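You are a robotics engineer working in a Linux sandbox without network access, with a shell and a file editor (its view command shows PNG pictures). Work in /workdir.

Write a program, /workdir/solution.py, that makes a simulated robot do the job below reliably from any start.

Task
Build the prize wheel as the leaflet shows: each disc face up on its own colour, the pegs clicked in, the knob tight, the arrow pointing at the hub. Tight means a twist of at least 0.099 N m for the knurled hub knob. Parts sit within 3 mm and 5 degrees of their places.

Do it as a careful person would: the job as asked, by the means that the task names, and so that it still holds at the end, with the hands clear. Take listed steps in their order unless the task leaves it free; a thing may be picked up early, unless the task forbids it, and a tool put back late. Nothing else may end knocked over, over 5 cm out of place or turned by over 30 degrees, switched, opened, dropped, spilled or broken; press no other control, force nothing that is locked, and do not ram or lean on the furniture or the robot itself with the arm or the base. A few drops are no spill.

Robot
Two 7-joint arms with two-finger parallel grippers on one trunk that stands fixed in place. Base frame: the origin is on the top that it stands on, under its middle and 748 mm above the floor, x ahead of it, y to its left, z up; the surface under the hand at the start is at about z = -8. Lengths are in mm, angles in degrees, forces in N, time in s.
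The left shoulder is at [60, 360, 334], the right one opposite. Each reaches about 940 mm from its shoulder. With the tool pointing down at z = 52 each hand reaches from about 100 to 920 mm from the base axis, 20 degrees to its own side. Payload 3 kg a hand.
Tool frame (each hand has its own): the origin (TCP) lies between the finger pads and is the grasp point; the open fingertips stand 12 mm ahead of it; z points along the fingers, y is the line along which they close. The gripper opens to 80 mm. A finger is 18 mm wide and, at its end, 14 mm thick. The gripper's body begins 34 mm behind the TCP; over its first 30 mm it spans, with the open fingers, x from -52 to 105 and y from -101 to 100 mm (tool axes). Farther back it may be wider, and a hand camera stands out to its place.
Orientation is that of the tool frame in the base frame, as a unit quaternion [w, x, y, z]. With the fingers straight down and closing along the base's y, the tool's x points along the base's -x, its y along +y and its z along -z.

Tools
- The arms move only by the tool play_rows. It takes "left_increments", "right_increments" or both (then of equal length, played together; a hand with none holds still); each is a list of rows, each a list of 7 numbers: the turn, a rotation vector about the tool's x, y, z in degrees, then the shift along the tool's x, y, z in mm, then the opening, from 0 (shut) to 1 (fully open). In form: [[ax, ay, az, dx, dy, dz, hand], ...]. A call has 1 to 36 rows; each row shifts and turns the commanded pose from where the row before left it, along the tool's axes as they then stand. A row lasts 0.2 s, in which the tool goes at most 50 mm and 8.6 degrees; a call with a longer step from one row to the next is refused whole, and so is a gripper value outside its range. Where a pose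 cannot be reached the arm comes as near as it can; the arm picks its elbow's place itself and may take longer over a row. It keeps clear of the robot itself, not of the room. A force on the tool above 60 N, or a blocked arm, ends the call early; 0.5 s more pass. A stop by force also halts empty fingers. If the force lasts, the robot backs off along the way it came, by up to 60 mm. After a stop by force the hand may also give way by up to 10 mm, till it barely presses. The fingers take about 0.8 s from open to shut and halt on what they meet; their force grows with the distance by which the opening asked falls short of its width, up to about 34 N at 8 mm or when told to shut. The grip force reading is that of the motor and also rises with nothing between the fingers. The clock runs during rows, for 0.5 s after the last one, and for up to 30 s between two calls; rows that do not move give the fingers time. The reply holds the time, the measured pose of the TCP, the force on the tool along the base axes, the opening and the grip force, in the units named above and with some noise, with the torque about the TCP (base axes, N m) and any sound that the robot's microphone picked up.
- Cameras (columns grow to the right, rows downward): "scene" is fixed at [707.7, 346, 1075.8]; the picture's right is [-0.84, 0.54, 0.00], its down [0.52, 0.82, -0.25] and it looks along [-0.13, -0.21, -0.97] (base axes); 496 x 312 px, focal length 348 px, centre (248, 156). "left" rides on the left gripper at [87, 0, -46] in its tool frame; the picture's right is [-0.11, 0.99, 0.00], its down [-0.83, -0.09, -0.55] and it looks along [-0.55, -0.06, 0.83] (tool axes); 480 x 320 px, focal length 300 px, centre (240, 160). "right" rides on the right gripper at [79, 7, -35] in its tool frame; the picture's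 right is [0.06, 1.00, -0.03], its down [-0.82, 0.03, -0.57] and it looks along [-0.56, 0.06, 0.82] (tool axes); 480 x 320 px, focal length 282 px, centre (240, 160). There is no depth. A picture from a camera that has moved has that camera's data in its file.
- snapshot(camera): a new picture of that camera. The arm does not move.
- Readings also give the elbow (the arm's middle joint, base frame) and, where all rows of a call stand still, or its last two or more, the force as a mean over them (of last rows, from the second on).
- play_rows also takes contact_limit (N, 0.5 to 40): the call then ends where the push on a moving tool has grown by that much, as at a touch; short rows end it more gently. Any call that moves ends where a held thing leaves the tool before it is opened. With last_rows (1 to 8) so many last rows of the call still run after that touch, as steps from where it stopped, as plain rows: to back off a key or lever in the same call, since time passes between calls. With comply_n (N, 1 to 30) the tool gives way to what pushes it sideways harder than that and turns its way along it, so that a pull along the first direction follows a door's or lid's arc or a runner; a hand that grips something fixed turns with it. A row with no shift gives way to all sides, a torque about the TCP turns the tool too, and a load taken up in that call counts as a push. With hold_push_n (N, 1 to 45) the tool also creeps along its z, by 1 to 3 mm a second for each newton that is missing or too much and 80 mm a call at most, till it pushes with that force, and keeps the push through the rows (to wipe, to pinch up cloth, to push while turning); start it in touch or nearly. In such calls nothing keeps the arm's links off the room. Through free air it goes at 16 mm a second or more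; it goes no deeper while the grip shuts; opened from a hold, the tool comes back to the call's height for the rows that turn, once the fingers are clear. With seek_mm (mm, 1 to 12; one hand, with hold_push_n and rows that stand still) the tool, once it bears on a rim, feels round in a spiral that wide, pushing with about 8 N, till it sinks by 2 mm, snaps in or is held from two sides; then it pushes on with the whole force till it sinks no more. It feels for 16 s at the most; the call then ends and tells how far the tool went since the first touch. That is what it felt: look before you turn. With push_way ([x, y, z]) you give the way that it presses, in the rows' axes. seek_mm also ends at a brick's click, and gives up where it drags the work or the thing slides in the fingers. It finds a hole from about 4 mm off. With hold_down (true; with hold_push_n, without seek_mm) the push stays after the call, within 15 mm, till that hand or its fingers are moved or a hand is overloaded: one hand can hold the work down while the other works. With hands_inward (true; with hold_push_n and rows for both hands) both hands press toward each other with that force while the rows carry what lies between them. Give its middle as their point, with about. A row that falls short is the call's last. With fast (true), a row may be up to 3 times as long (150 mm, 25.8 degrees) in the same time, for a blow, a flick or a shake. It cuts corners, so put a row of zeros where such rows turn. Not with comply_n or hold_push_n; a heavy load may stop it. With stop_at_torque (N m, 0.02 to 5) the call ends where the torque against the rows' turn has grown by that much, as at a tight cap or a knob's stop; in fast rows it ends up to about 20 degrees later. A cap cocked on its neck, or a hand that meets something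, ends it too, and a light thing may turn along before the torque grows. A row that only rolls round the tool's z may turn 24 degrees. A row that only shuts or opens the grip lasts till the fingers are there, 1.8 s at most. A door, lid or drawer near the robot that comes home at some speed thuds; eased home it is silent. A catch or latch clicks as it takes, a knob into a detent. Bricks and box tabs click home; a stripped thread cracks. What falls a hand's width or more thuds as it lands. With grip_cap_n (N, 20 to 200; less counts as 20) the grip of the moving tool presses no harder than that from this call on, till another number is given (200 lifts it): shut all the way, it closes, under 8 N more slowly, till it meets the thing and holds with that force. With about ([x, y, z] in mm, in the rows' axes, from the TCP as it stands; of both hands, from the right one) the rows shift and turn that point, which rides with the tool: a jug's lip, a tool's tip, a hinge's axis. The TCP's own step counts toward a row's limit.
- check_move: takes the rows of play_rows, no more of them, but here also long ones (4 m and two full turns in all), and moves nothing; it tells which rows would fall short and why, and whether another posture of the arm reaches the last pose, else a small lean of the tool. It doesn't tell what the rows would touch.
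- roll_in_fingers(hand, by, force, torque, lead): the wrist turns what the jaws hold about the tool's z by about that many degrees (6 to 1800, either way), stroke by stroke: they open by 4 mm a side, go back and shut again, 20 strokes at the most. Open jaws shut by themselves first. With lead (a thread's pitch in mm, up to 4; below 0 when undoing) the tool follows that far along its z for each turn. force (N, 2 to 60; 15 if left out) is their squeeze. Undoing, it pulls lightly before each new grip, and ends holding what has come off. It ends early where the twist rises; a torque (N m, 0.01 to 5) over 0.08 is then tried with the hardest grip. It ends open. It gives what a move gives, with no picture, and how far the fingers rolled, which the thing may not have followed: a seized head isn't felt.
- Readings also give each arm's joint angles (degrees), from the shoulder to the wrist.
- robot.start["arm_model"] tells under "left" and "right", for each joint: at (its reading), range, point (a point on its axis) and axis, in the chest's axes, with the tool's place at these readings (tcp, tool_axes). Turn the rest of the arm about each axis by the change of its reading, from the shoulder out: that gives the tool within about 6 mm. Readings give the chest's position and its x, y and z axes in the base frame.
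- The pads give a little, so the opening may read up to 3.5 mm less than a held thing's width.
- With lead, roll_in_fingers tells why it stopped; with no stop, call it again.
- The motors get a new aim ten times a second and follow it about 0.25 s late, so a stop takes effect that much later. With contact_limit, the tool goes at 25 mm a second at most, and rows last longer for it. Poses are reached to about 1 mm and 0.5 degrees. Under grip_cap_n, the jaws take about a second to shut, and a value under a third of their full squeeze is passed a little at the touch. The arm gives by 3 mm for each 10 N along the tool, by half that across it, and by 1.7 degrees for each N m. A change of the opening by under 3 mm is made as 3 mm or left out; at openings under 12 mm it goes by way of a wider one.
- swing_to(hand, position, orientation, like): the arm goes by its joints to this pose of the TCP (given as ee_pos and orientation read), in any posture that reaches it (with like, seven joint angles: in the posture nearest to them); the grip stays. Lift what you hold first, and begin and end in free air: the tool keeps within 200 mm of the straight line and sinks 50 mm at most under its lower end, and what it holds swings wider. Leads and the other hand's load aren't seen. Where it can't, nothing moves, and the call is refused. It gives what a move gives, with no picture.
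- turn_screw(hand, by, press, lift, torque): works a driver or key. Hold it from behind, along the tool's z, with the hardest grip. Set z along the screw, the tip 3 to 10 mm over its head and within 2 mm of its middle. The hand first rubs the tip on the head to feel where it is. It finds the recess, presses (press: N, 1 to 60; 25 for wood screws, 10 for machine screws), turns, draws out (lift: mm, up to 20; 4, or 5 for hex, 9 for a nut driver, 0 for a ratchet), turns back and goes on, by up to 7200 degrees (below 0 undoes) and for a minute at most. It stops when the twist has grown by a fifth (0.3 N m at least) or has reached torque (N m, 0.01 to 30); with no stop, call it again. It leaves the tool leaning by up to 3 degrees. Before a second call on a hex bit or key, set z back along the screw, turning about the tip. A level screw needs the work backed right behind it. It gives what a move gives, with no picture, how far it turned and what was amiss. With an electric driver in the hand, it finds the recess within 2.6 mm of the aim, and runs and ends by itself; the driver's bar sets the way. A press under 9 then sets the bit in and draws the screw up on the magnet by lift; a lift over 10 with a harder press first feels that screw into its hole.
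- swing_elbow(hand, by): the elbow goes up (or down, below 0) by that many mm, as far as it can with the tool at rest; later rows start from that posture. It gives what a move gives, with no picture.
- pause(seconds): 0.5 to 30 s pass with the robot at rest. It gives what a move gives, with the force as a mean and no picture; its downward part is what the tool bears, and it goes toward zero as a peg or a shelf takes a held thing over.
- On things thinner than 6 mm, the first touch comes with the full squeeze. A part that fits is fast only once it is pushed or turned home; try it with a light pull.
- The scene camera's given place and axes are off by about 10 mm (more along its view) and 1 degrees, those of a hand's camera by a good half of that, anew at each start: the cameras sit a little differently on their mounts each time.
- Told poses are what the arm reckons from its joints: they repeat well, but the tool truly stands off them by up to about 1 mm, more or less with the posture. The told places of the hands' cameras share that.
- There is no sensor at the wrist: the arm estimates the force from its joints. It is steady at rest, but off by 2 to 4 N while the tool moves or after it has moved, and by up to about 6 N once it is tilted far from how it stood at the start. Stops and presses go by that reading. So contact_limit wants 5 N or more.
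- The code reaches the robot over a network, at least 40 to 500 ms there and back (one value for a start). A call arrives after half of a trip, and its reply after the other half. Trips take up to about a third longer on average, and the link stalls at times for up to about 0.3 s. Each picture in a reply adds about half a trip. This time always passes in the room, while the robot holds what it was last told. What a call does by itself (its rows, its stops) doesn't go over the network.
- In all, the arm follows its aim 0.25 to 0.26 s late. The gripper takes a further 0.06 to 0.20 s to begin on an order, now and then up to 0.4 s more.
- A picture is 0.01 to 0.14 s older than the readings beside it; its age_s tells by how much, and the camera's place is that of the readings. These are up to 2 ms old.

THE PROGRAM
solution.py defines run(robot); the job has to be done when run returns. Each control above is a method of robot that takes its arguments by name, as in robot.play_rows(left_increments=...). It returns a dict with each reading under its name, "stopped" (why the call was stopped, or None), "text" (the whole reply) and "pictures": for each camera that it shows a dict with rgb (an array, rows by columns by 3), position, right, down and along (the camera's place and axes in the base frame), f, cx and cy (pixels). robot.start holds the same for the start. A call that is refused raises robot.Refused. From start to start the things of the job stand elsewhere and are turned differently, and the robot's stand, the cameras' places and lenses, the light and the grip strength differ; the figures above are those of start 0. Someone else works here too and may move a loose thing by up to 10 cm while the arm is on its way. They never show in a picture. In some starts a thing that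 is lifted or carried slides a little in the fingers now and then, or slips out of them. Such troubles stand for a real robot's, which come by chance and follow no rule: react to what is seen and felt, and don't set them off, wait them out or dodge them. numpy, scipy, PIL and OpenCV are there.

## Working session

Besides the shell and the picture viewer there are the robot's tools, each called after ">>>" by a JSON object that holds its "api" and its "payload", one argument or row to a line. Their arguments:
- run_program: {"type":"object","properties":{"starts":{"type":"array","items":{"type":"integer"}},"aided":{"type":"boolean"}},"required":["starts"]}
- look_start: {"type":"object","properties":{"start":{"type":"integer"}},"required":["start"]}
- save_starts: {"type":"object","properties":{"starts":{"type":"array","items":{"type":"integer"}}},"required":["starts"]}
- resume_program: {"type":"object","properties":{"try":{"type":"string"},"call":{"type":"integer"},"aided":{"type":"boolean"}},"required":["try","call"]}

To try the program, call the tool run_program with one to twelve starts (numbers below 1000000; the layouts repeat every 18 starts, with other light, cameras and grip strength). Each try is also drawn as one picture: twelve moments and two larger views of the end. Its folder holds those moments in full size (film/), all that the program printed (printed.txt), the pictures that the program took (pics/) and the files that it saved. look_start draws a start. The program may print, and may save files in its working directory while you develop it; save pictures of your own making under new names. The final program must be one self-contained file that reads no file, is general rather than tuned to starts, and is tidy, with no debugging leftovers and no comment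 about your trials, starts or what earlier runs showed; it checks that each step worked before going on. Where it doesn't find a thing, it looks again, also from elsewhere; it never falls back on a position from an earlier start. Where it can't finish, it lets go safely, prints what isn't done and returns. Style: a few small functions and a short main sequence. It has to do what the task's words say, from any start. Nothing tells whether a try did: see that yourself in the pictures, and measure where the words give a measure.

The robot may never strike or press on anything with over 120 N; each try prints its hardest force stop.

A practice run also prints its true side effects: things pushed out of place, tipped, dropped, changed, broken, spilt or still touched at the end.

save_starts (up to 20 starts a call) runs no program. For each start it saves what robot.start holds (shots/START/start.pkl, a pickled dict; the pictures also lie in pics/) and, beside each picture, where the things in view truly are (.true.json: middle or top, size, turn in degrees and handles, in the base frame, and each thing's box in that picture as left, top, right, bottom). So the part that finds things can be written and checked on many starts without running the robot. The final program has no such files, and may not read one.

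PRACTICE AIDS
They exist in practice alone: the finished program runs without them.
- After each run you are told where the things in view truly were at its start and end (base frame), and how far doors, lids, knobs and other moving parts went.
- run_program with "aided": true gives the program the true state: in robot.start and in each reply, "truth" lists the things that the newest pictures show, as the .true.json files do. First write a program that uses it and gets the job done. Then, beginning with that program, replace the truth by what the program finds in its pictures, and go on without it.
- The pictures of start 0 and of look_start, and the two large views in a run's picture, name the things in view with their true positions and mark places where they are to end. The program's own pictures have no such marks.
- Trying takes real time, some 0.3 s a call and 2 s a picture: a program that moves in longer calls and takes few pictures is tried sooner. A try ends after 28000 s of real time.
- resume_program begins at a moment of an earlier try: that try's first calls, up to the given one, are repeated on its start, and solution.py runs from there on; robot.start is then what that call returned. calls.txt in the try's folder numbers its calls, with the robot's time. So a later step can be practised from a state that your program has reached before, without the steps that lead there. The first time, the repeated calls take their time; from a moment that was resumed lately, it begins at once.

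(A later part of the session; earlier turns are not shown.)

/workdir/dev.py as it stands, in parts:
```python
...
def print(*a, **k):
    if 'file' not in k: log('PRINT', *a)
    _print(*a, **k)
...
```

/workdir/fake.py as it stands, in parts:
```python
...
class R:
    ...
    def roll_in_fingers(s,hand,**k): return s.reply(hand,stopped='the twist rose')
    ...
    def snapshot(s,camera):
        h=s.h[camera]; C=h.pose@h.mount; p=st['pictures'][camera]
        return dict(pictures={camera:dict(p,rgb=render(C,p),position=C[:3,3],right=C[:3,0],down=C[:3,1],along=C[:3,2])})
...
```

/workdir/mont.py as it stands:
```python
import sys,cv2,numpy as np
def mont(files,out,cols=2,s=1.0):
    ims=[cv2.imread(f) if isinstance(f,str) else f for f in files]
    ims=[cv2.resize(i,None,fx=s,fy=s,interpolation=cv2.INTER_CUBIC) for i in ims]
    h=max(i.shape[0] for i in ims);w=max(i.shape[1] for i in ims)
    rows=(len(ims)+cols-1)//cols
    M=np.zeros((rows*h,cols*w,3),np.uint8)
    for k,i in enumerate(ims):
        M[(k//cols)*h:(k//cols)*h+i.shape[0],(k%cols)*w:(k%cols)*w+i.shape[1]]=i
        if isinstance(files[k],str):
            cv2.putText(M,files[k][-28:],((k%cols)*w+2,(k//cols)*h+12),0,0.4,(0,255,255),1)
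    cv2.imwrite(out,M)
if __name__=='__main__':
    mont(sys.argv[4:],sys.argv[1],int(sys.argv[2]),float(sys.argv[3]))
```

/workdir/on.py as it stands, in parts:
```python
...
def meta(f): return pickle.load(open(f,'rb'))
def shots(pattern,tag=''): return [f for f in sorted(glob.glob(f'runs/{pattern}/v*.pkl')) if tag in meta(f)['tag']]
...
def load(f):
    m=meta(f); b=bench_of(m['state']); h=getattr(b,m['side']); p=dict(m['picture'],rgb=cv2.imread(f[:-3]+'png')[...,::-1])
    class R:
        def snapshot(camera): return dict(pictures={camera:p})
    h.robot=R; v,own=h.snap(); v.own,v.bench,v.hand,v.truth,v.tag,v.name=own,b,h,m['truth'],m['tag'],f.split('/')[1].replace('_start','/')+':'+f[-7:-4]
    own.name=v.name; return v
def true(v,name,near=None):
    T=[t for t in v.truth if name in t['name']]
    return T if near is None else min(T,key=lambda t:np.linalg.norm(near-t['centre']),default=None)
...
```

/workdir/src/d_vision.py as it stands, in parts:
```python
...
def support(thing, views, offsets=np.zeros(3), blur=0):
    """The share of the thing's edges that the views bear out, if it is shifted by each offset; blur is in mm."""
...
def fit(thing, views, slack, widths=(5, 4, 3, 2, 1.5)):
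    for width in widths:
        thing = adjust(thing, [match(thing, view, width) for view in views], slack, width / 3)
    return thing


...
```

```bash
cd /workdir && grep "TAKE_STOCK\|HOVER\|LOWER" runs/024_start10/log.txt | sed -n 7,22p | sed 's/  */ /g' | cut -c1-170; cat src/d_vision.py
```

```text
 122 404.2 TAKE_STOCK {'knob': [0], 'disc': [], 'peg': []}
 136 429.5 HOVER goal [366.9 55.6 48.4] x [ 0.9 -0.5 0.2] crowd 1.9 held [-4.4 0. 18.1] disc [367.9 55.3 55.4] tilt 0 ERR [-0.1 0.4 0.5] true tilt 0 purple
 140 435.5 LOWER -0.1 off [-0.4 -0.7]
 146 444.3 TAKE_STOCK {'knob': [0], 'disc': [1], 'peg': []}
 160 468.3 HOVER goal [473. -4. 45.8] x [-1. -0. -0.] crowd 4.3 held [ 0.4 0. 16. ] disc [474.6 -3.5 54.4] tilt 0 ERR [ 0.6 -0.5 0.5] true tilt 0 green 
 164 474.1 LOWER 0.5 off [ 0.1 -0.2]
 170 482.8 TAKE_STOCK {'knob': [0], 'disc': [1, 4], 'peg': []}
 184 506.1 HOVER goal [472.2 56.9 49.3] x [-0.8 -0.5 0.4] crowd 2.1 held [-8. 0. 17.8] disc [471.6 56.3 54.6] tilt 0 ERR [0.6 0.3 0.7] true tilt 0 orange
 188 512.0 LOWER -0.3 off [ 0.3 -0.5]
 194 520.9 TAKE_STOCK {'knob': [0], 'disc': [1, 4, 5], 'peg': []}
 208 547.5 HOVER goal [368. -4.9 49.2] x [-0.4 0.7 0.6] crowd 3.7 held [-11.4 0. 15.6] disc [368.8 -4.5 54.7] tilt 0 ERR [-0.2 -0.5 0.8] true tilt 0 red pr
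 212 553.3 LOWER -0.2 off [ 0. -0.4]
 218 561.3 TAKE_STOCK {'knob': [0], 'disc': [1, 4, 5, 2], 'peg': []}
 232 585.8 HOVER goal [420.1 86.5 46.7] x [-0.5 0.9 0. ] crowd 2.6 held [-0.1 0. 16.8] disc [420.2 87.6 53.6] tilt 0 ERR [0.1 0.6 0.7] true tilt 2 blue p
 236 591.5 LOWER 2.1 off [-0.4 0.6]
 246 608.4 HOVER goal [420.4 86.2 46.5] x [-0.5 0.9 0. ] crowd 3.3 held [-0.2 0. 16.6] disc [420.4 86.7 54.8] tilt 0 ERR [-0.6 0.6 0.9] true tilt 0 blue p


# ---------------------------------------------------------------- vision

class Lens:
    """How a hand's camera truly sits, against where it is told to be."""
    error = np.eye(4)


def camera_pose(picture):
    pose = shift(picture["position"])
    pose[:3, :3] = Rotation.from_matrix(np.c_[picture["right"], picture["down"], picture["along"]]).as_matrix()
    return pose


class View:
    """A picture from a hand's camera. blockers are clouds of points that stand in its way."""

    def __init__(self, picture, told, lens, blockers):
        self.rgb = picture["rgb"].astype(np.float32)
        self.told, self.lens, self.focal = told, lens, picture["f"]
        self.intrinsics = np.array([[self.focal, 0, picture["cx"] - .5], [0, self.focal, picture["cy"] - .5], Z])
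        self.free = np.zeros(self.rgb.shape[:2], np.float32)
        self.free[3:-3, 3:-3] = 1
        for cloud in blockers:
            hull = cv2.convexHull(self.pixels(cloud).astype(np.int32))
            cv2.fillConvexPoly(self.free, hull, 0)
            cv2.polylines(self.free, [hull], True, 0, 9)

    @property
    def pose(self):
        return self.told @ self.lens.error

    def pixels(self, points, change=np.eye(4)):
        matrix = self.intrinsics @ inverse(self.pose @ change)[:3]
        return cv2.perspectiveTransform(points.reshape(1, -1, 3), matrix).reshape(*points.shape[:-1], 2)

    def outline(self, thing, fine=False):
        """Points on the thing's edges in sight, their pixels, the outward normals there, and their weights."""
        rows = thing.edges(self.pose[:3, 3], fine)
        pixels, along, out = (self.pixels(thing.at(rows[:, :3] + .1 * step)) for step in (0, rows[:, 3:6], rows[:, 6:9]))
        normals = unit(along - pixels)[:, ::-1] * [1, -1]
        normals *= np.sign(((out - pixels) * normals).sum(1, keepdims=True))
        return rows[:, :3], pixels, normals, np.linalg.norm(along - pixels, axis=1) * (CREASE + (1 - CREASE) * rows[:, 9])

    @functools.lru_cache(32)
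    def toned(self, tone):
        return blurred(tone(self.rgb), .6)

    @functools.lru_cache(64)
    def field(self, tone, blur):
        """For each pixel: how a sharp edge there runs, whatever its contrast, and whether it is in sight."""
        down, right = np.gradient(blurred(self.toned(tone), .7) - blurred(self.toned(tone), 4), axis=(0, 1))
        slope = (right + 1j * down).astype(np.complex64)
        run = (slope * (slope if tone is colour else -abs(slope))).mean(-1)
        field = blurred(np.dstack([run.real, run.imag, (abs(slope) ** 2).mean(-1)]), blur)
        field[..., 2] = ndimage.maximum_filter(field[..., 2], int(2 * blur) * 2 + 3) + FAINT / blur
        return field * (self.free / field[..., 2])[..., None]


FAINT, CREASE, RING, EMBLEM = 8, .5, .7, 72


def blurred(image, spread):
    return cv2.GaussianBlur(image, (0, 0), spread).reshape(image.shape)


def sample(image, pixels):
    flat = pixels.reshape(-1, pixels.shape[-2], 2).astype(np.float32)
    return cv2.remap(image, flat, None, cv2.INTER_LINEAR).reshape(*pixels.shape[:-1], -1)


def support(thing, views, offsets=np.zeros(3), blur=0):
    """The share of the thing's edges that the views bear out, if it is shifted by each offset; blur is in mm."""
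    total = count = full = 0
    for view in views:
        points, _, normals, weights = view.outline(thing, fine=not blur)
        run = weights * (normals @ [1, 1j]) ** (2 if thing.part.tone is colour else 1)
        spread = np.clip(round(blur * view.focal / np.linalg.norm(view.pose[:3, 3] - thing.place)), .7, 6)
        shifted = (np.tile(offsets, len(points)) + thing.at(points).ravel()).reshape(*offsets.shape[:-1], -1, 3)
        field = sample(view.field(thing.part.tone, spread), view.pixels(shifted)).reshape(*offsets.shape[:-1], -1)
        total = total + field @ np.c_[run.real, run.imag, 0 * run.real].astype(np.float32).ravel()
        count, full = count + field[..., 2::3] @ weights, max(full, min(weights.sum(), 130 * np.median(weights)))
    return total / (np.maximum(count, .6 * full) + .1 * full)


def certainty(thing, views):
    """The thing's support, less what any long straight edge would give it."""
    scores = support(thing, views, np.vstack([np.zeros(3), at_height(polar(16, np.arange(0, 360, 6)), 0)]))
    return scores[0] - RING * max(0, np.minimum(scores[1:31], scores[31:]).max())


def search(guesses, views, reach, step):
    """Shift each guess over a level grid; gives the support and the thing wherever it peaks, the best first."""
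    grid = np.arange(-(reach // step), reach // step + 1) * step
    offsets = at_height(np.stack(np.meshgrid(grid, grid), -1), 0)
    found = []
    for guess in guesses:
        seeing = [view for view in views if sample(view.free, view.pixels(guess.place + offsets)).any()]
        if seeing:
            scores = support(guess, seeing, offsets, step / 2)
            peaks = (scores == ndimage.maximum_filter(scores, 5)) & (scores > max(.12, .7 * scores.max()))
            found += [(score, guess.after(shift(offset))) for score, offset in zip(scores[peaks], offsets[peaks])]
    return sorted(found, key=lambda pair: -pair[0])


def apart(found, gap, rivals=1):
    """Of things that stand closer together than the gap, keep only the first few."""
    kept = []
    for score, thing in found:
        if sum(np.linalg.norm((thing.middle - other.middle)[:2]) < gap for other in kept) < rivals:
            kept.append(thing)
            yield score, thing


def match(thing, view, width):
    """Pair the thing's edges with the picture's edges up to width pixels from them."""
    points, pixels, normals, _ = view.outline(thing, fine=width < 4)
    steps = np.arange(-width - 1.25, width + 1.3, .25)
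    across = pixels[:, None] + normals[:, None] * steps[:, None]
    tone = view.toned(thing.part.tone)
    profile = np.mean([sample(tone, across + k * normals[:, None, ::-1] * [1, -1]) for k in (-1, 0, 1)], 0)
    fall = ndimage.uniform_filter1d(profile[:, :-6] - profile[:, 6:], 3, 1)
    fall = np.sqrt((fall ** 2).mean(-1)) if thing.part.tone is colour else fall[..., 0]
    steps, before, here, after = steps[4:-4], fall[:, :-2], fall[:, 1:-1], fall[:, 2:]
    peaks = here * (here >= before) * (here > after)
    best = np.arange(len(points)), (peaks * np.exp(-(steps / width) ** 2)).argmax(1)
    offset = steps[best[1]] + .125 * (after - before)[best] / np.maximum((2 * here - before - after)[best], 1e-6)
    good = (peaks[best] > 2.5) & (sample(view.free, across).min((1, 2)) > .5)
    return view, points[good], (pixels + normals * offset[:, None])[good], normals[good]


def adjust(thing, matches, slack, tolerance):
    """Move the thing onto its matched edges.

    slack tells how far each of these is likely to be off: x, y, z (mm), the turns about them (degrees)
    and, if given, the size (percent) and the same six of the camera.
    """
    matches = [entry for entry in matches if len(entry[1])]
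    if not matches:
        return thing
    slack = np.r_[slack, np.zeros(13 - len(slack)), .5]
    free = np.flatnonzero(slack)

    def changed(values):
        d = np.zeros(14)
        d[free] = values * slack[free]
        new = thing.after(shift(thing.place + d[:3]) @ turn(d[3:6]) @ shift(-thing.place))
        return replace(new, size=thing.size * (1 + d[6] / 100)), shift(d[7:10]) @ turn(d[10:13]), d[13]

    def misses(values):
        new, camera, swell = changed(values)
        return np.concatenate([((view.pixels(new.at(points), camera) - pixels) * normals).sum(1) + swell
                               for view, points, pixels, normals in matches])

    values, steps = np.zeros(len(free)), np.eye(len(free))
    for _ in range(2):
        miss = misses(values)
        slopes = np.array([misses(values + 1e-3 * step) - miss for step in steps]) / 1e-3
        miss -= values @ slopes
        for _ in range(6):
            weighted = slopes / (tolerance ** 2 + (miss + values @ slopes) ** 2) * .5
            values = -np.linalg.solve(weighted @ slopes.T + steps, weighted @ miss)
    new, camera, _ = changed(values)
    lens = matches[0][0].lens
    lens.error = lens.error @ camera
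    return new


def fit(thing, views, slack, widths=(5, 4, 3, 2, 1.5)):
    for width in widths:
        thing = adjust(thing, [match(thing, view, width) for view in views], slack, width / 3)
    return thing


def best_fit(starts, views, slack):
    return max((fit(start, views, slack) for start in starts), key=lambda thing: support(thing, views))


def resting(part, size, places):
    return [Thing(part, shift(place), size).fitting(part, rest) for place in places for rest in part.rests]


def hunt(guesses, views, reach, step, slack, tries=3):
    """Search round the guesses and fit the best finds; gives them as search does, but with their certainty."""
    found = (pair for pair in search(guesses, views, reach, step) if has_its_colour(pair[1], views))
    fitted = [fit(thing, views, slack) for _, thing in itertools.islice(apart(found, 18, 3), tries)]
    return list(apart(sorted([(certainty(thing, views), thing) for thing in fitted], key=lambda pair: -pair[0]), 11))


def along_sight(view, point, shifts):
    return [point + unit(point - view.pose[:3, 3]) * by for by in shifts]


def calibrate(wheel, views, height_slack, size_slack):
    """Find how the camera sits on its hand from views of the wheel, and with it the wheel's true pose."""
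    matches = []
    for view in views:
        guesses = [wheel.after(shift(place - wheel.place)) for place in along_sight(view, wheel.place, range(-60, 61, 6))]
        for _, guess in search(guesses, [view], 36, 3)[:1]:
            alone = fit(guess, [view], (9, 9, 9, 2, 2, 3))
            matches += [match(alone, view, 2)] * bool(support(alone, [view]) > .3)
    expect(len(matches) >= 3, "the wheel is not seen well")
    slack = (20, 20, height_slack, 0, 0, 3, size_slack, 8, 8, 15, .7, .7, .7)
    for tolerance in 20, 3, 1:
        wheel = adjust(wheel, matches, slack, tolerance)
    return fit(wheel, views, slack, (3, 2, 2, 1.5))


def colours_at(points, views):
    return np.vstack([sample(view.rgb, view.pixels(points))[sample(view.free, view.pixels(points))[:, 0] > .5] for view in views])


def hue_at(points, views):
    """The hue there, in linear light so that glare leaves it alone."""
    colours = colours_at(points, views) ** 2.2
    return bearing_of(np.median(unit(colours @ polar(1, np.array([0, 120, 240]))), 0)) if len(colours) else np.nan


def has_its_colour(thing, views):
    points = .6 * thing.at(thing.part.prisms[0].skin(3)) + .4 * thing.middle
    colours = colours_at(points, views)
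    if thing.part.pale:
        return 2 * np.sum(colours.min(1) > .42 * colours.max(1) + 5) > len(colours)
    return thing.part.hues[0] <= hue_at(points, views) <= thing.part.hues[1]


def disc_hue(disc, views):
    return hue_at(disc.at(at_height(polar(19, np.arange(0, 360, 10)), 14.5)), views)


def field_hues(wheel, views):
    """The hues of the wheel's fields, from beside their rings."""
    spots = [np.vstack([polar(30, angle + np.arange(-15, 16, 5)), polar(95, angle + np.arange(-18, 19, 3))])
             for angle in range(0, 360, 60)]
    return np.array([hue_at(wheel.at(at_height(xy, 0)), views) for xy in spots])


def emblem(disc, views):
    """How much the middle of the disc's upper face stands out from its border; only its front bears an emblem."""
    middle, border = (colours_at(disc.at(at_height(polar(radii, np.arange(0, 3600, 37)), 15)), views)
                      for radii in (np.linspace(1, 9, 98), 19))
    return np.percentile((middle - np.median(border, 0)).max(1), 75) if len(middle) and len(border) else 0
```

```bash
cd /workdir && grep "PIC" runs/024_start10/log.txt | awk '$1>=274 && $1<=277'; cat sh.py; ./py sh.py 024_start10 320 2 $(grep "PIC" runs/024_start10/log.txt | awk '$1>=274 && $1<=277 {print $4}') 15 $(grep "PIC.*screw_knob.hover" runs/024_start10/log.txt | awk '{print $4}')  $(grep "PIC.*mount_wheel.hover" runs/024_start10/log.txt | awk '{print $4}') $(grep "PIC.*fit_arrow.hover" runs/024_start10/log.txt | awk '{print $4}')
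```

```text
 275  654.2 PIC 72 left discs_are_in.take_stock.view_wheel.look
 277  657.1 PIC 73 left discs_are_in.take_stock.view_wheel.look
# sh.py run size cols n n n ... : montage of dev views with known things
from on import *
ims=[]
for n in sys.argv[4:]:
    v=load(f'runs/{sys.argv[1]}/v{int(n):03d}.pkl'); ims.append(draw([x for x in v.bench.things() if (inverse(v.pose)@x.pose)[2,3]>30],v,int(sys.argv[2]),True,'\n'+'.'.join(v.tag.split('.')[-3:])))
mont(ims,'/tmp/m.png',int(sys.argv[3]))
```

View /tmp/m.png

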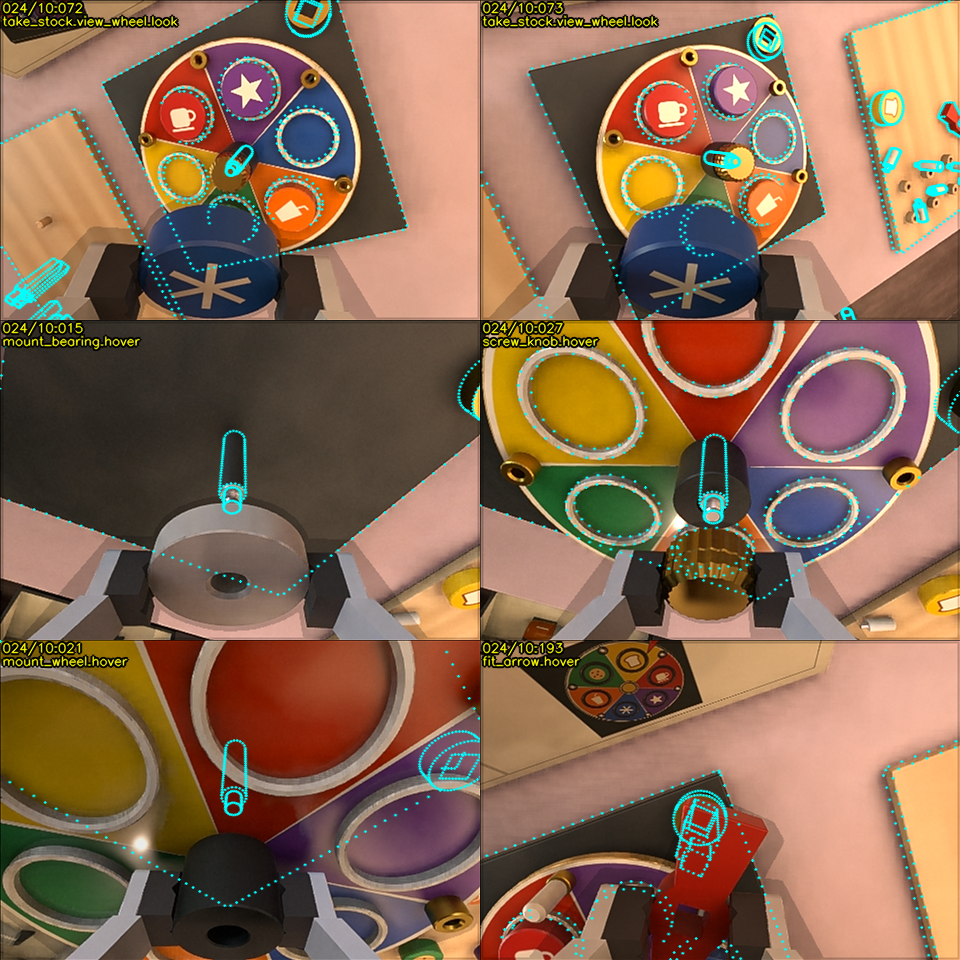

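```bash
cd /workdir
cat > t40.py <<'E'
from on import *
f=shots('024_start7','discs_are_in')[0]
print([t for t in meta(f)['truth'] if 'knob' in t['name'] or 'stand' in t['name']])
for f in shots('0[12][0-9]*','mount_bearing.hover'):
    v=load(f); s=v.bench.fixed['spindle']; g=fit(s,[v],(2,2)); T=true(v,'stand')
    print(v.name,f"{support(g,[v]):.2f} stand {support(v.bench.fixed['stand'],[v]):.2f} {support(fit(v.bench.fixed['stand'],[v],(2,2,0,0,0,1)),[v]):.2f}",(g.place-s.place)[:2],(s.place-T[0]['centre'])[:2] if T else '')
for f in shots('0[12][0-9]*','screw_knob.hover'):
    v=load(f); s=v.bench.fixed['wheel']; g=fit(s,[v],(2,2,0,0,0,2)); T=true(v,'stand')
    print(v.name,f"{support(g,[v]):.2f}",(s.place-T[0]['centre'])[:2],(g.place-T[0]['centre'])[:2])
E
./py t40.py; ls runs/024_start7/film runs/024_start7 | head -30 | tr '\n' ' '; grep -A3 "^9[234] " runs/024_start7/calls.txt | cut -c1-300 | head
```

```text
[{'name': 'prize wheel stand', 'centre': [474.0, 22.0, 36.0], 'size': [234.0, 234.0, 73.0], 'yaw': 72.0, 'tilt': 0, 'foot_top_z': [-1.0, 73.0]}]
013/0:015 0.34 stand 0.09 0.09 [0.74 0.47] [ 0.08 -0.13]
013/1:015 0.49 stand 0.17 0.16 [0.02 0.96] [0.04 0.08]
013/6:015 0.39 stand 0.08 0.19 [ 0.08 -0.04] [-0.61 -0.37]
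013/7:015 0.44 stand 0.05 0.10 [-0.74 -0.21] [0.72 0.4 ]
016/18:015 0.30 stand 0.17 0.18 [ 0.77 -0.32] [-0.25  0.31]
016/24:015 0.37 stand 0.20 0.21 [-0.43  0.21] [-0.27  0.5 ]
016/25:015 0.38 stand 0.20 0.18 [ 0.25 -0.14] [0.84 0.27]
017/18:016 0.45 stand 0.13 0.17 [0.45 1.02] [-0.2   0.17]
017/19:016 0.43 stand 0.17 0.20 [-0.12  0.69] [-0.25  0.08]
017/24:016 0.39 stand 0.16 0.20 [ 0.07 -0.44] [-0.27  0.53]
017/25:016 0.33 stand 0.19 0.20 [-0.12 -0.1 ] [0.83 0.23]
019/18:015 0.45 stand 0.08 0.13 [0.03 0.67] [-0.26  0.24]
019/19:015 0.43 stand 0.30 0.30 [1.12 0.02] [-0.29  0.37]
019/24:015 0.35 stand 0.17 0.22 [0.03 0.03] [-0.15  0.6 ]
019/27:015 0.52 stand 0.22 0.30 [-0.1   0.64] [-0.25 -0.38]
024/10:015 0.47 stand 0.18 0.20 [ 0.38 -0.18] [ 0.79 -0.17]
024/12:015 0.44 stand 0.17 0.20 [0.54 0.54] [ 0.72 -0.62]
024/13:015 0.46 stand 0.13 0.13 [0.26 0.2 ] [-0.32  0.23]
024/16:015 0.01 stand -0.01 0.07 [ 0.16 -0.06] [71.82 15.89]
024/17:015 0.44 stand 0.16 0.25 [0.28 0.64] [0.05 0.01]
024/2:015 0.43 stand 0.26 0.27 [ 0.52 -0.37] [0.22 0.4 ]
024/7:015 0.49 stand 0.13 0.13 [0.27 0.14] [1.07 1.  ]
024/9:015 0.52 stand 0.22 0.22 [0.08 0.24] [0.11 0.38]
013/0:027 0.60 [ 0.31 -0.64] [ 0.12 -0.94]
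013/1:030 0.59 [-0.12 -0.96] [ 0.05 -0.9 ]
013/6:036 0.62 [-0.52 -0.89] [-0.89 -1.31]
013/7:027 0.62 [0.71 0.06] [0.64 0.43]
016/18:027 0.70 [-0.14  0.39] [-0.32  0.42]
016/25:027 0.65 [0.92 0.9 ] [1.43 0.71]
017/18:030 0.71 [0.14 0.04] [0.35 0.31]
017/19:037 0.70 [-0.21  0.08] [-0.1  0.1]
017/24:030 0.67 [0.36 0.15] [0.08 0.22]
017/25:030 0.68 [0.65 0.88] [0.7  0.79]
019/18:027 0.68 [-0.54  0.24] [-0.33 -0.12]
019/19:027 0.62 [0.28 0.75] [0.08 0.67]
019/24:027 0.67 [-0.04  0.19] [0.01 0.01]
019/27:027 0.70 [-0.55 -0.26] [-0.49 -0.1 ]
024/10:027 0.68 [ 1.47 -0.55] [ 1.59 -0.67]
024/12:027 0.66 [ 1.2  -0.38] [ 0.81 -0.04]
024/13:027 0.69 [-0.62  0.66] [-0.36  0.65]
024/17:027 0.60 [0.16 0.28] [0.2  0.22]
024/2:027 0.69 [-0.78  0.91] [-0.61  0.96]
024/7:027 0.69 [0.89 0.23] [0.95 0.15]
024/9:039 0.68 [-0.37  0.16] [-0.01  0.04]
runs/024_start7: calls.txt film film.png log.txt pics printed.txt s0000.pkl s0043.pkl s0047.pkl s0067.pkl s0073.pkl s0096.pkl s0145.pkl s0169.pkl s0193.pkl s0217.pkl s0241.pkl s0279.pkl s0283.pkl s0323.pkl s0370.pkl s0418.pkl s0463.pkl s0528.pkl s0639.pkl s0643.pkl s0650.pkl s0683.pkl s0691.pkl 92 249.7 s roll_in_fingers
93 316.3 s roll_in_fingers
94 343.1 s roll_in_fingers
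95 344.4 s play_rows
96 345.6 s play_rows
97 348.3 s play_rows
```

```bash
cd /workdir && ls runs/024_start7/film; for r in runs/024* runs/019*; do echo $r $(sed -n '/screw_knob.hover/,/===== discs/p' $r/log.txt | grep "LOWER\|feel_to\|screw_knob 0" | sed 's/, / /g' | awk '/LOWER/{printf "L%s ", $4} /feel_to/{printf "z%s ", $8} /screw_knob/{printf "%s ", $8}'); done; grep -h "roll\|twist" runs/00[5-9]*/printed.txt | cut -c1-400 | head -12
```

```text
00_0s.png
01_33s.png
02_84s.png
03_115s.png
04_164s.png
05_343s.png
06_506s.png
07_626s.png
08_863s.png
09_1064s.png
10_1405s.png
11_1531s.png
runs/024_start10 z77.0] L5.9 73.7] 70.8]
runs/024_start12 z81.6] L6.9 79.1] 75.4] 74.7]
runs/024_start13 z77.8] L5.7 73.6] 71.5]
runs/024_start16
runs/024_start17 z89.4] L7.9 84.7] 80.6] 78.9]
runs/024_start2 z81.7] L6.2 77.5] 75.5]
runs/024_start7 z88.3] L8.3 83.4] 80.2] 79.4]
runs/024_start9 z76.0] L5.3 73.1] 71.1]
runs/019_start18 z81.9] L5.8 78.5] 76.4]
runs/019_start19 z83.6] L6.9 79.3] 76.3]
runs/019_start24 z80.1] L5.9 77.1] 74.9]
runs/019_start27 z77.1] L5.3 73.1] 71.1]
roll roll_in_fingers 145.4 [509.3, 14.7, 84.4] F [1.4, 1.4, -0.9] M [-0.27, 0.09, 0.25] w 48.3 0.1 {'fingers rolled': 990.0, 'strokes': 7}
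roll roll_in_fingers 206.4 [509.5, 13.8, 82.2] F [4.3, -0.7, -0.2] M [0.0, 0.42, 0.16] w 48.3 0.1 {'stopped': 'the twist at the wrist rose to the torque asked for', 'fingers rolled': 679.0, 'strokes': 6}
```

View /workdir/runs/024_start7/film.png

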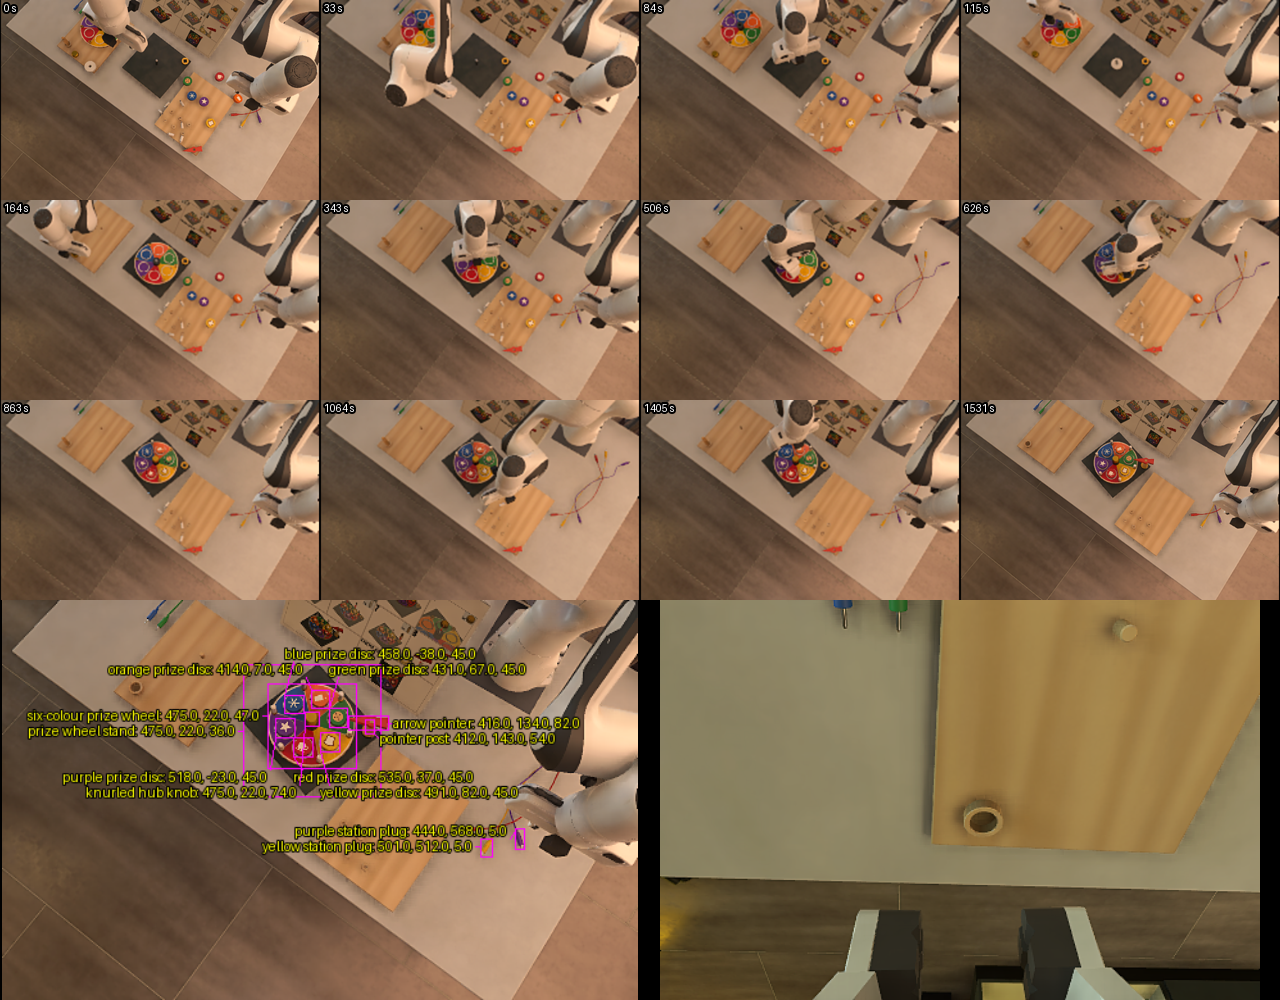

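```bash
cd /workdir && cp solution.py /tmp/sol_dev.py && cat > solution.py <<'E'
def run(robot):
    def show(tag, r=None):
        T = robot.snapshot(camera="right")["truth"]
        print(tag, [(t['name'][:7], t['centre'], t['yaw']) for t in T if 'knob' in t['name'] or 'stand' in t['name']],
              r and (r['time'], r['right_ee_pos'], r['right_torque'][2], r.get('fingers rolled'), r.get('strokes'), (r['stopped'] or '')[:20], r.get('heard')))
    show('start')
    for i in range(3):
        r = robot.roll_in_fingers(hand='right', by=1800, lead=1.25, torque=.06); show(.06, r)
        if r['stopped']: break
    print(r['text'][-500:])
    for t in (.09, .1, .12, .14, .16, .2, .25):
        show(t, robot.roll_in_fingers(hand='right', by=60, lead=1.25, torque=t))
E
```

```text
(no output)
```

>>> {"api": "resume_program", "payload": {
  "try": "024_start7",
  "call": 92,
  "aided": true
}}

```text
start 7: the program ran to its end; ended at 453 s after 19 calls; force stops 0; side effects: the hand isn't clear of pw knob; picture: runs/025_start7/film.png
truly, at the start (base frame, mm): prize wheel stand middle [475.0, 27.0, 36.0], turned 83.0 degrees; nylon bearing middle [654.0, -231.0, 17.0], turned 113.0 degrees; six-colour prize wheel middle [463.0, -303.0, 29.0], turned -30.0 degrees; red prize disc middle [365.0, 312.0, 7.0], turned 111.0 degrees; yellow prize disc middle [582.0, 384.0, 18.0], turned -125.0 degrees; green prize disc middle [469.0, 194.0, 18.0], turned 130.0 degrees; orange prize disc middle [415.0, 434.0, 13.0], turned 149.0 degrees; blue prize disc middle [519.0, 248.0, 18.0], turned -90.0 degrees; purple prize disc middle [513.0, 308.0, 18.0], turned -102.0 degrees; pointer post middle [618.0, -388.0, 47.0], turned -118.0 degrees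; arrow pointer middle [728.0, 372.0, 17.0], turned 129.0 degrees; rim peg middle [614.0, 171.0, 5.0], turned -102.0 degrees; rim peg middle [572.0, 226.0, 17.0], turned 153.0 degrees; rim peg middle [657.0, 279.0, 17.0], turned 129.0 degrees; rim peg middle [658.0, 165.0, 10.0], turned -36.0 degrees; rim peg middle [721.0, 257.0, 17.0], turned -161.0 degrees
truly, at the end (base frame, mm): prize wheel stand middle [475.0, 22.0, 36.0], turned 37.0 degrees; six-colour prize wheel middle [475.0, 22.0, 47.0], turned -23.0 degrees; red prize disc middle [365.0, 312.0, 7.0], turned 111.0 degrees; yellow prize disc middle [582.0, 384.0, 18.0], turned -125.0 degrees; green prize disc middle [483.0, 209.0, 18.0], turned 142.0 degrees; orange prize disc middle [415.0, 434.0, 13.0], turned 149.0 degrees; blue prize disc middle [519.0, 248.0, 18.0], turned -90.0 degrees; purple prize disc middle [513.0, 308.0, 18.0], turned -102.0 degrees; pointer post middle [618.0, -388.0, 47.0], turned -118.0 degrees; arrow pointer middle [728.0, 372.0, 17.0], turned 129.0 degrees; rim peg middle [614.0, 171.0, 5.0], turned -102.0 degrees; rim peg middle [572.0, 226.0, 17.0], turned 153.0 degrees; rim peg middle [657.0, 279.0, 17.0], turned 129.0 degrees; rim peg middle [658.0, 165.0, 10.0], turned -34.0 degrees; rim peg middle [721.0, 257.0, 17.0], turned -161.0 degrees; rim peg middle [714.0, 310.0, 17.0], turned 103.0 degrees
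start [('prize w', [476.0, 24.0, 36.0], 83.0)] None
0.06 [('prize w', [475.0, 23.0, 36.0], 83.0)] (310.8, [475.4, 22.5, 81.0], 0.14, 710.0, 5, '', None)
0.06 [('prize w', [475.0, 22.0, 36.0], 83.0)] (351.2, [475.6, 22.4, 79.8], 0.07, 261.0, 4, 'the twist at the wri', None)
ight_orientation: [0.009, -0.551, 0.834, -0.008]
right_ft_force: [1.1, -0.4, -0.3]
right_mean force: [1.13, -0.29, -0.29]
right_torque: [0.09, 0.0, 0.07]
right_gripper_width: 47.6
right_gripper_force: 0.0
right_joint angles: [31.2, 27.0, 10.9, 124.2, -12.3, 28.9, -15.3]
right_elbow: [236.1, -235.0, 578.9]
chest position: [-0.2, -0.0, 334.0]
chest axes: [[1.0, 0.0, 0.0], [0.0, 1.0, 0.0], [0.0, 0.0, 1.0]]
fingers rolled: 261.0
strokes: 4
stopped: the twist at the wrist rose to the torque asked for
0.09 [('prize w', [475.0, 22.0, 36.0], 83.0)] (365.1, [475.6, 22.4, 79.4], 0.03, 2.0, 2, 'the twist at the wri', None)
0.1 [('prize w', [475.0, 22.0, 36.0], 80.0)] (379.5, [475.6, 22.4, 78.8], 0.03, 2.0, 2, 'the twist at the wri', None)
0.12 [('prize w', [475.0, 22.0, 36.0], 72.0)] (393.8, [475.3, 22.5, 78.4], 0.03, 2.0, 2, 'the twist at the wri', None)
0.14 [('prize w', [475.0, 22.0, 36.0], 64.0)] (408.3, [475.2, 22.5, 77.9], 0.08, 2.0, 2, 'the twist at the wri', None)
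0.16 [('prize w', [475.0, 23.0, 36.0], 55.0)] (423.1, [474.8, 22.7, 77.5], 0.11, 2.0, 2, 'the twist at the wri', None)
0.2 [('prize w', [475.0, 22.0, 36.0], 48.0)] (437.9, [474.6, 22.2, 77.5], 0.18, 2.0, 2, 'the twist at the wri', None)
0.25 [('prize w', [475.0, 22.0, 36.0], 37.0)] (452.8, [474.2, 22.5, 77.4], 0.13, 2.0, 2, 'the twist at the wri', None)
```

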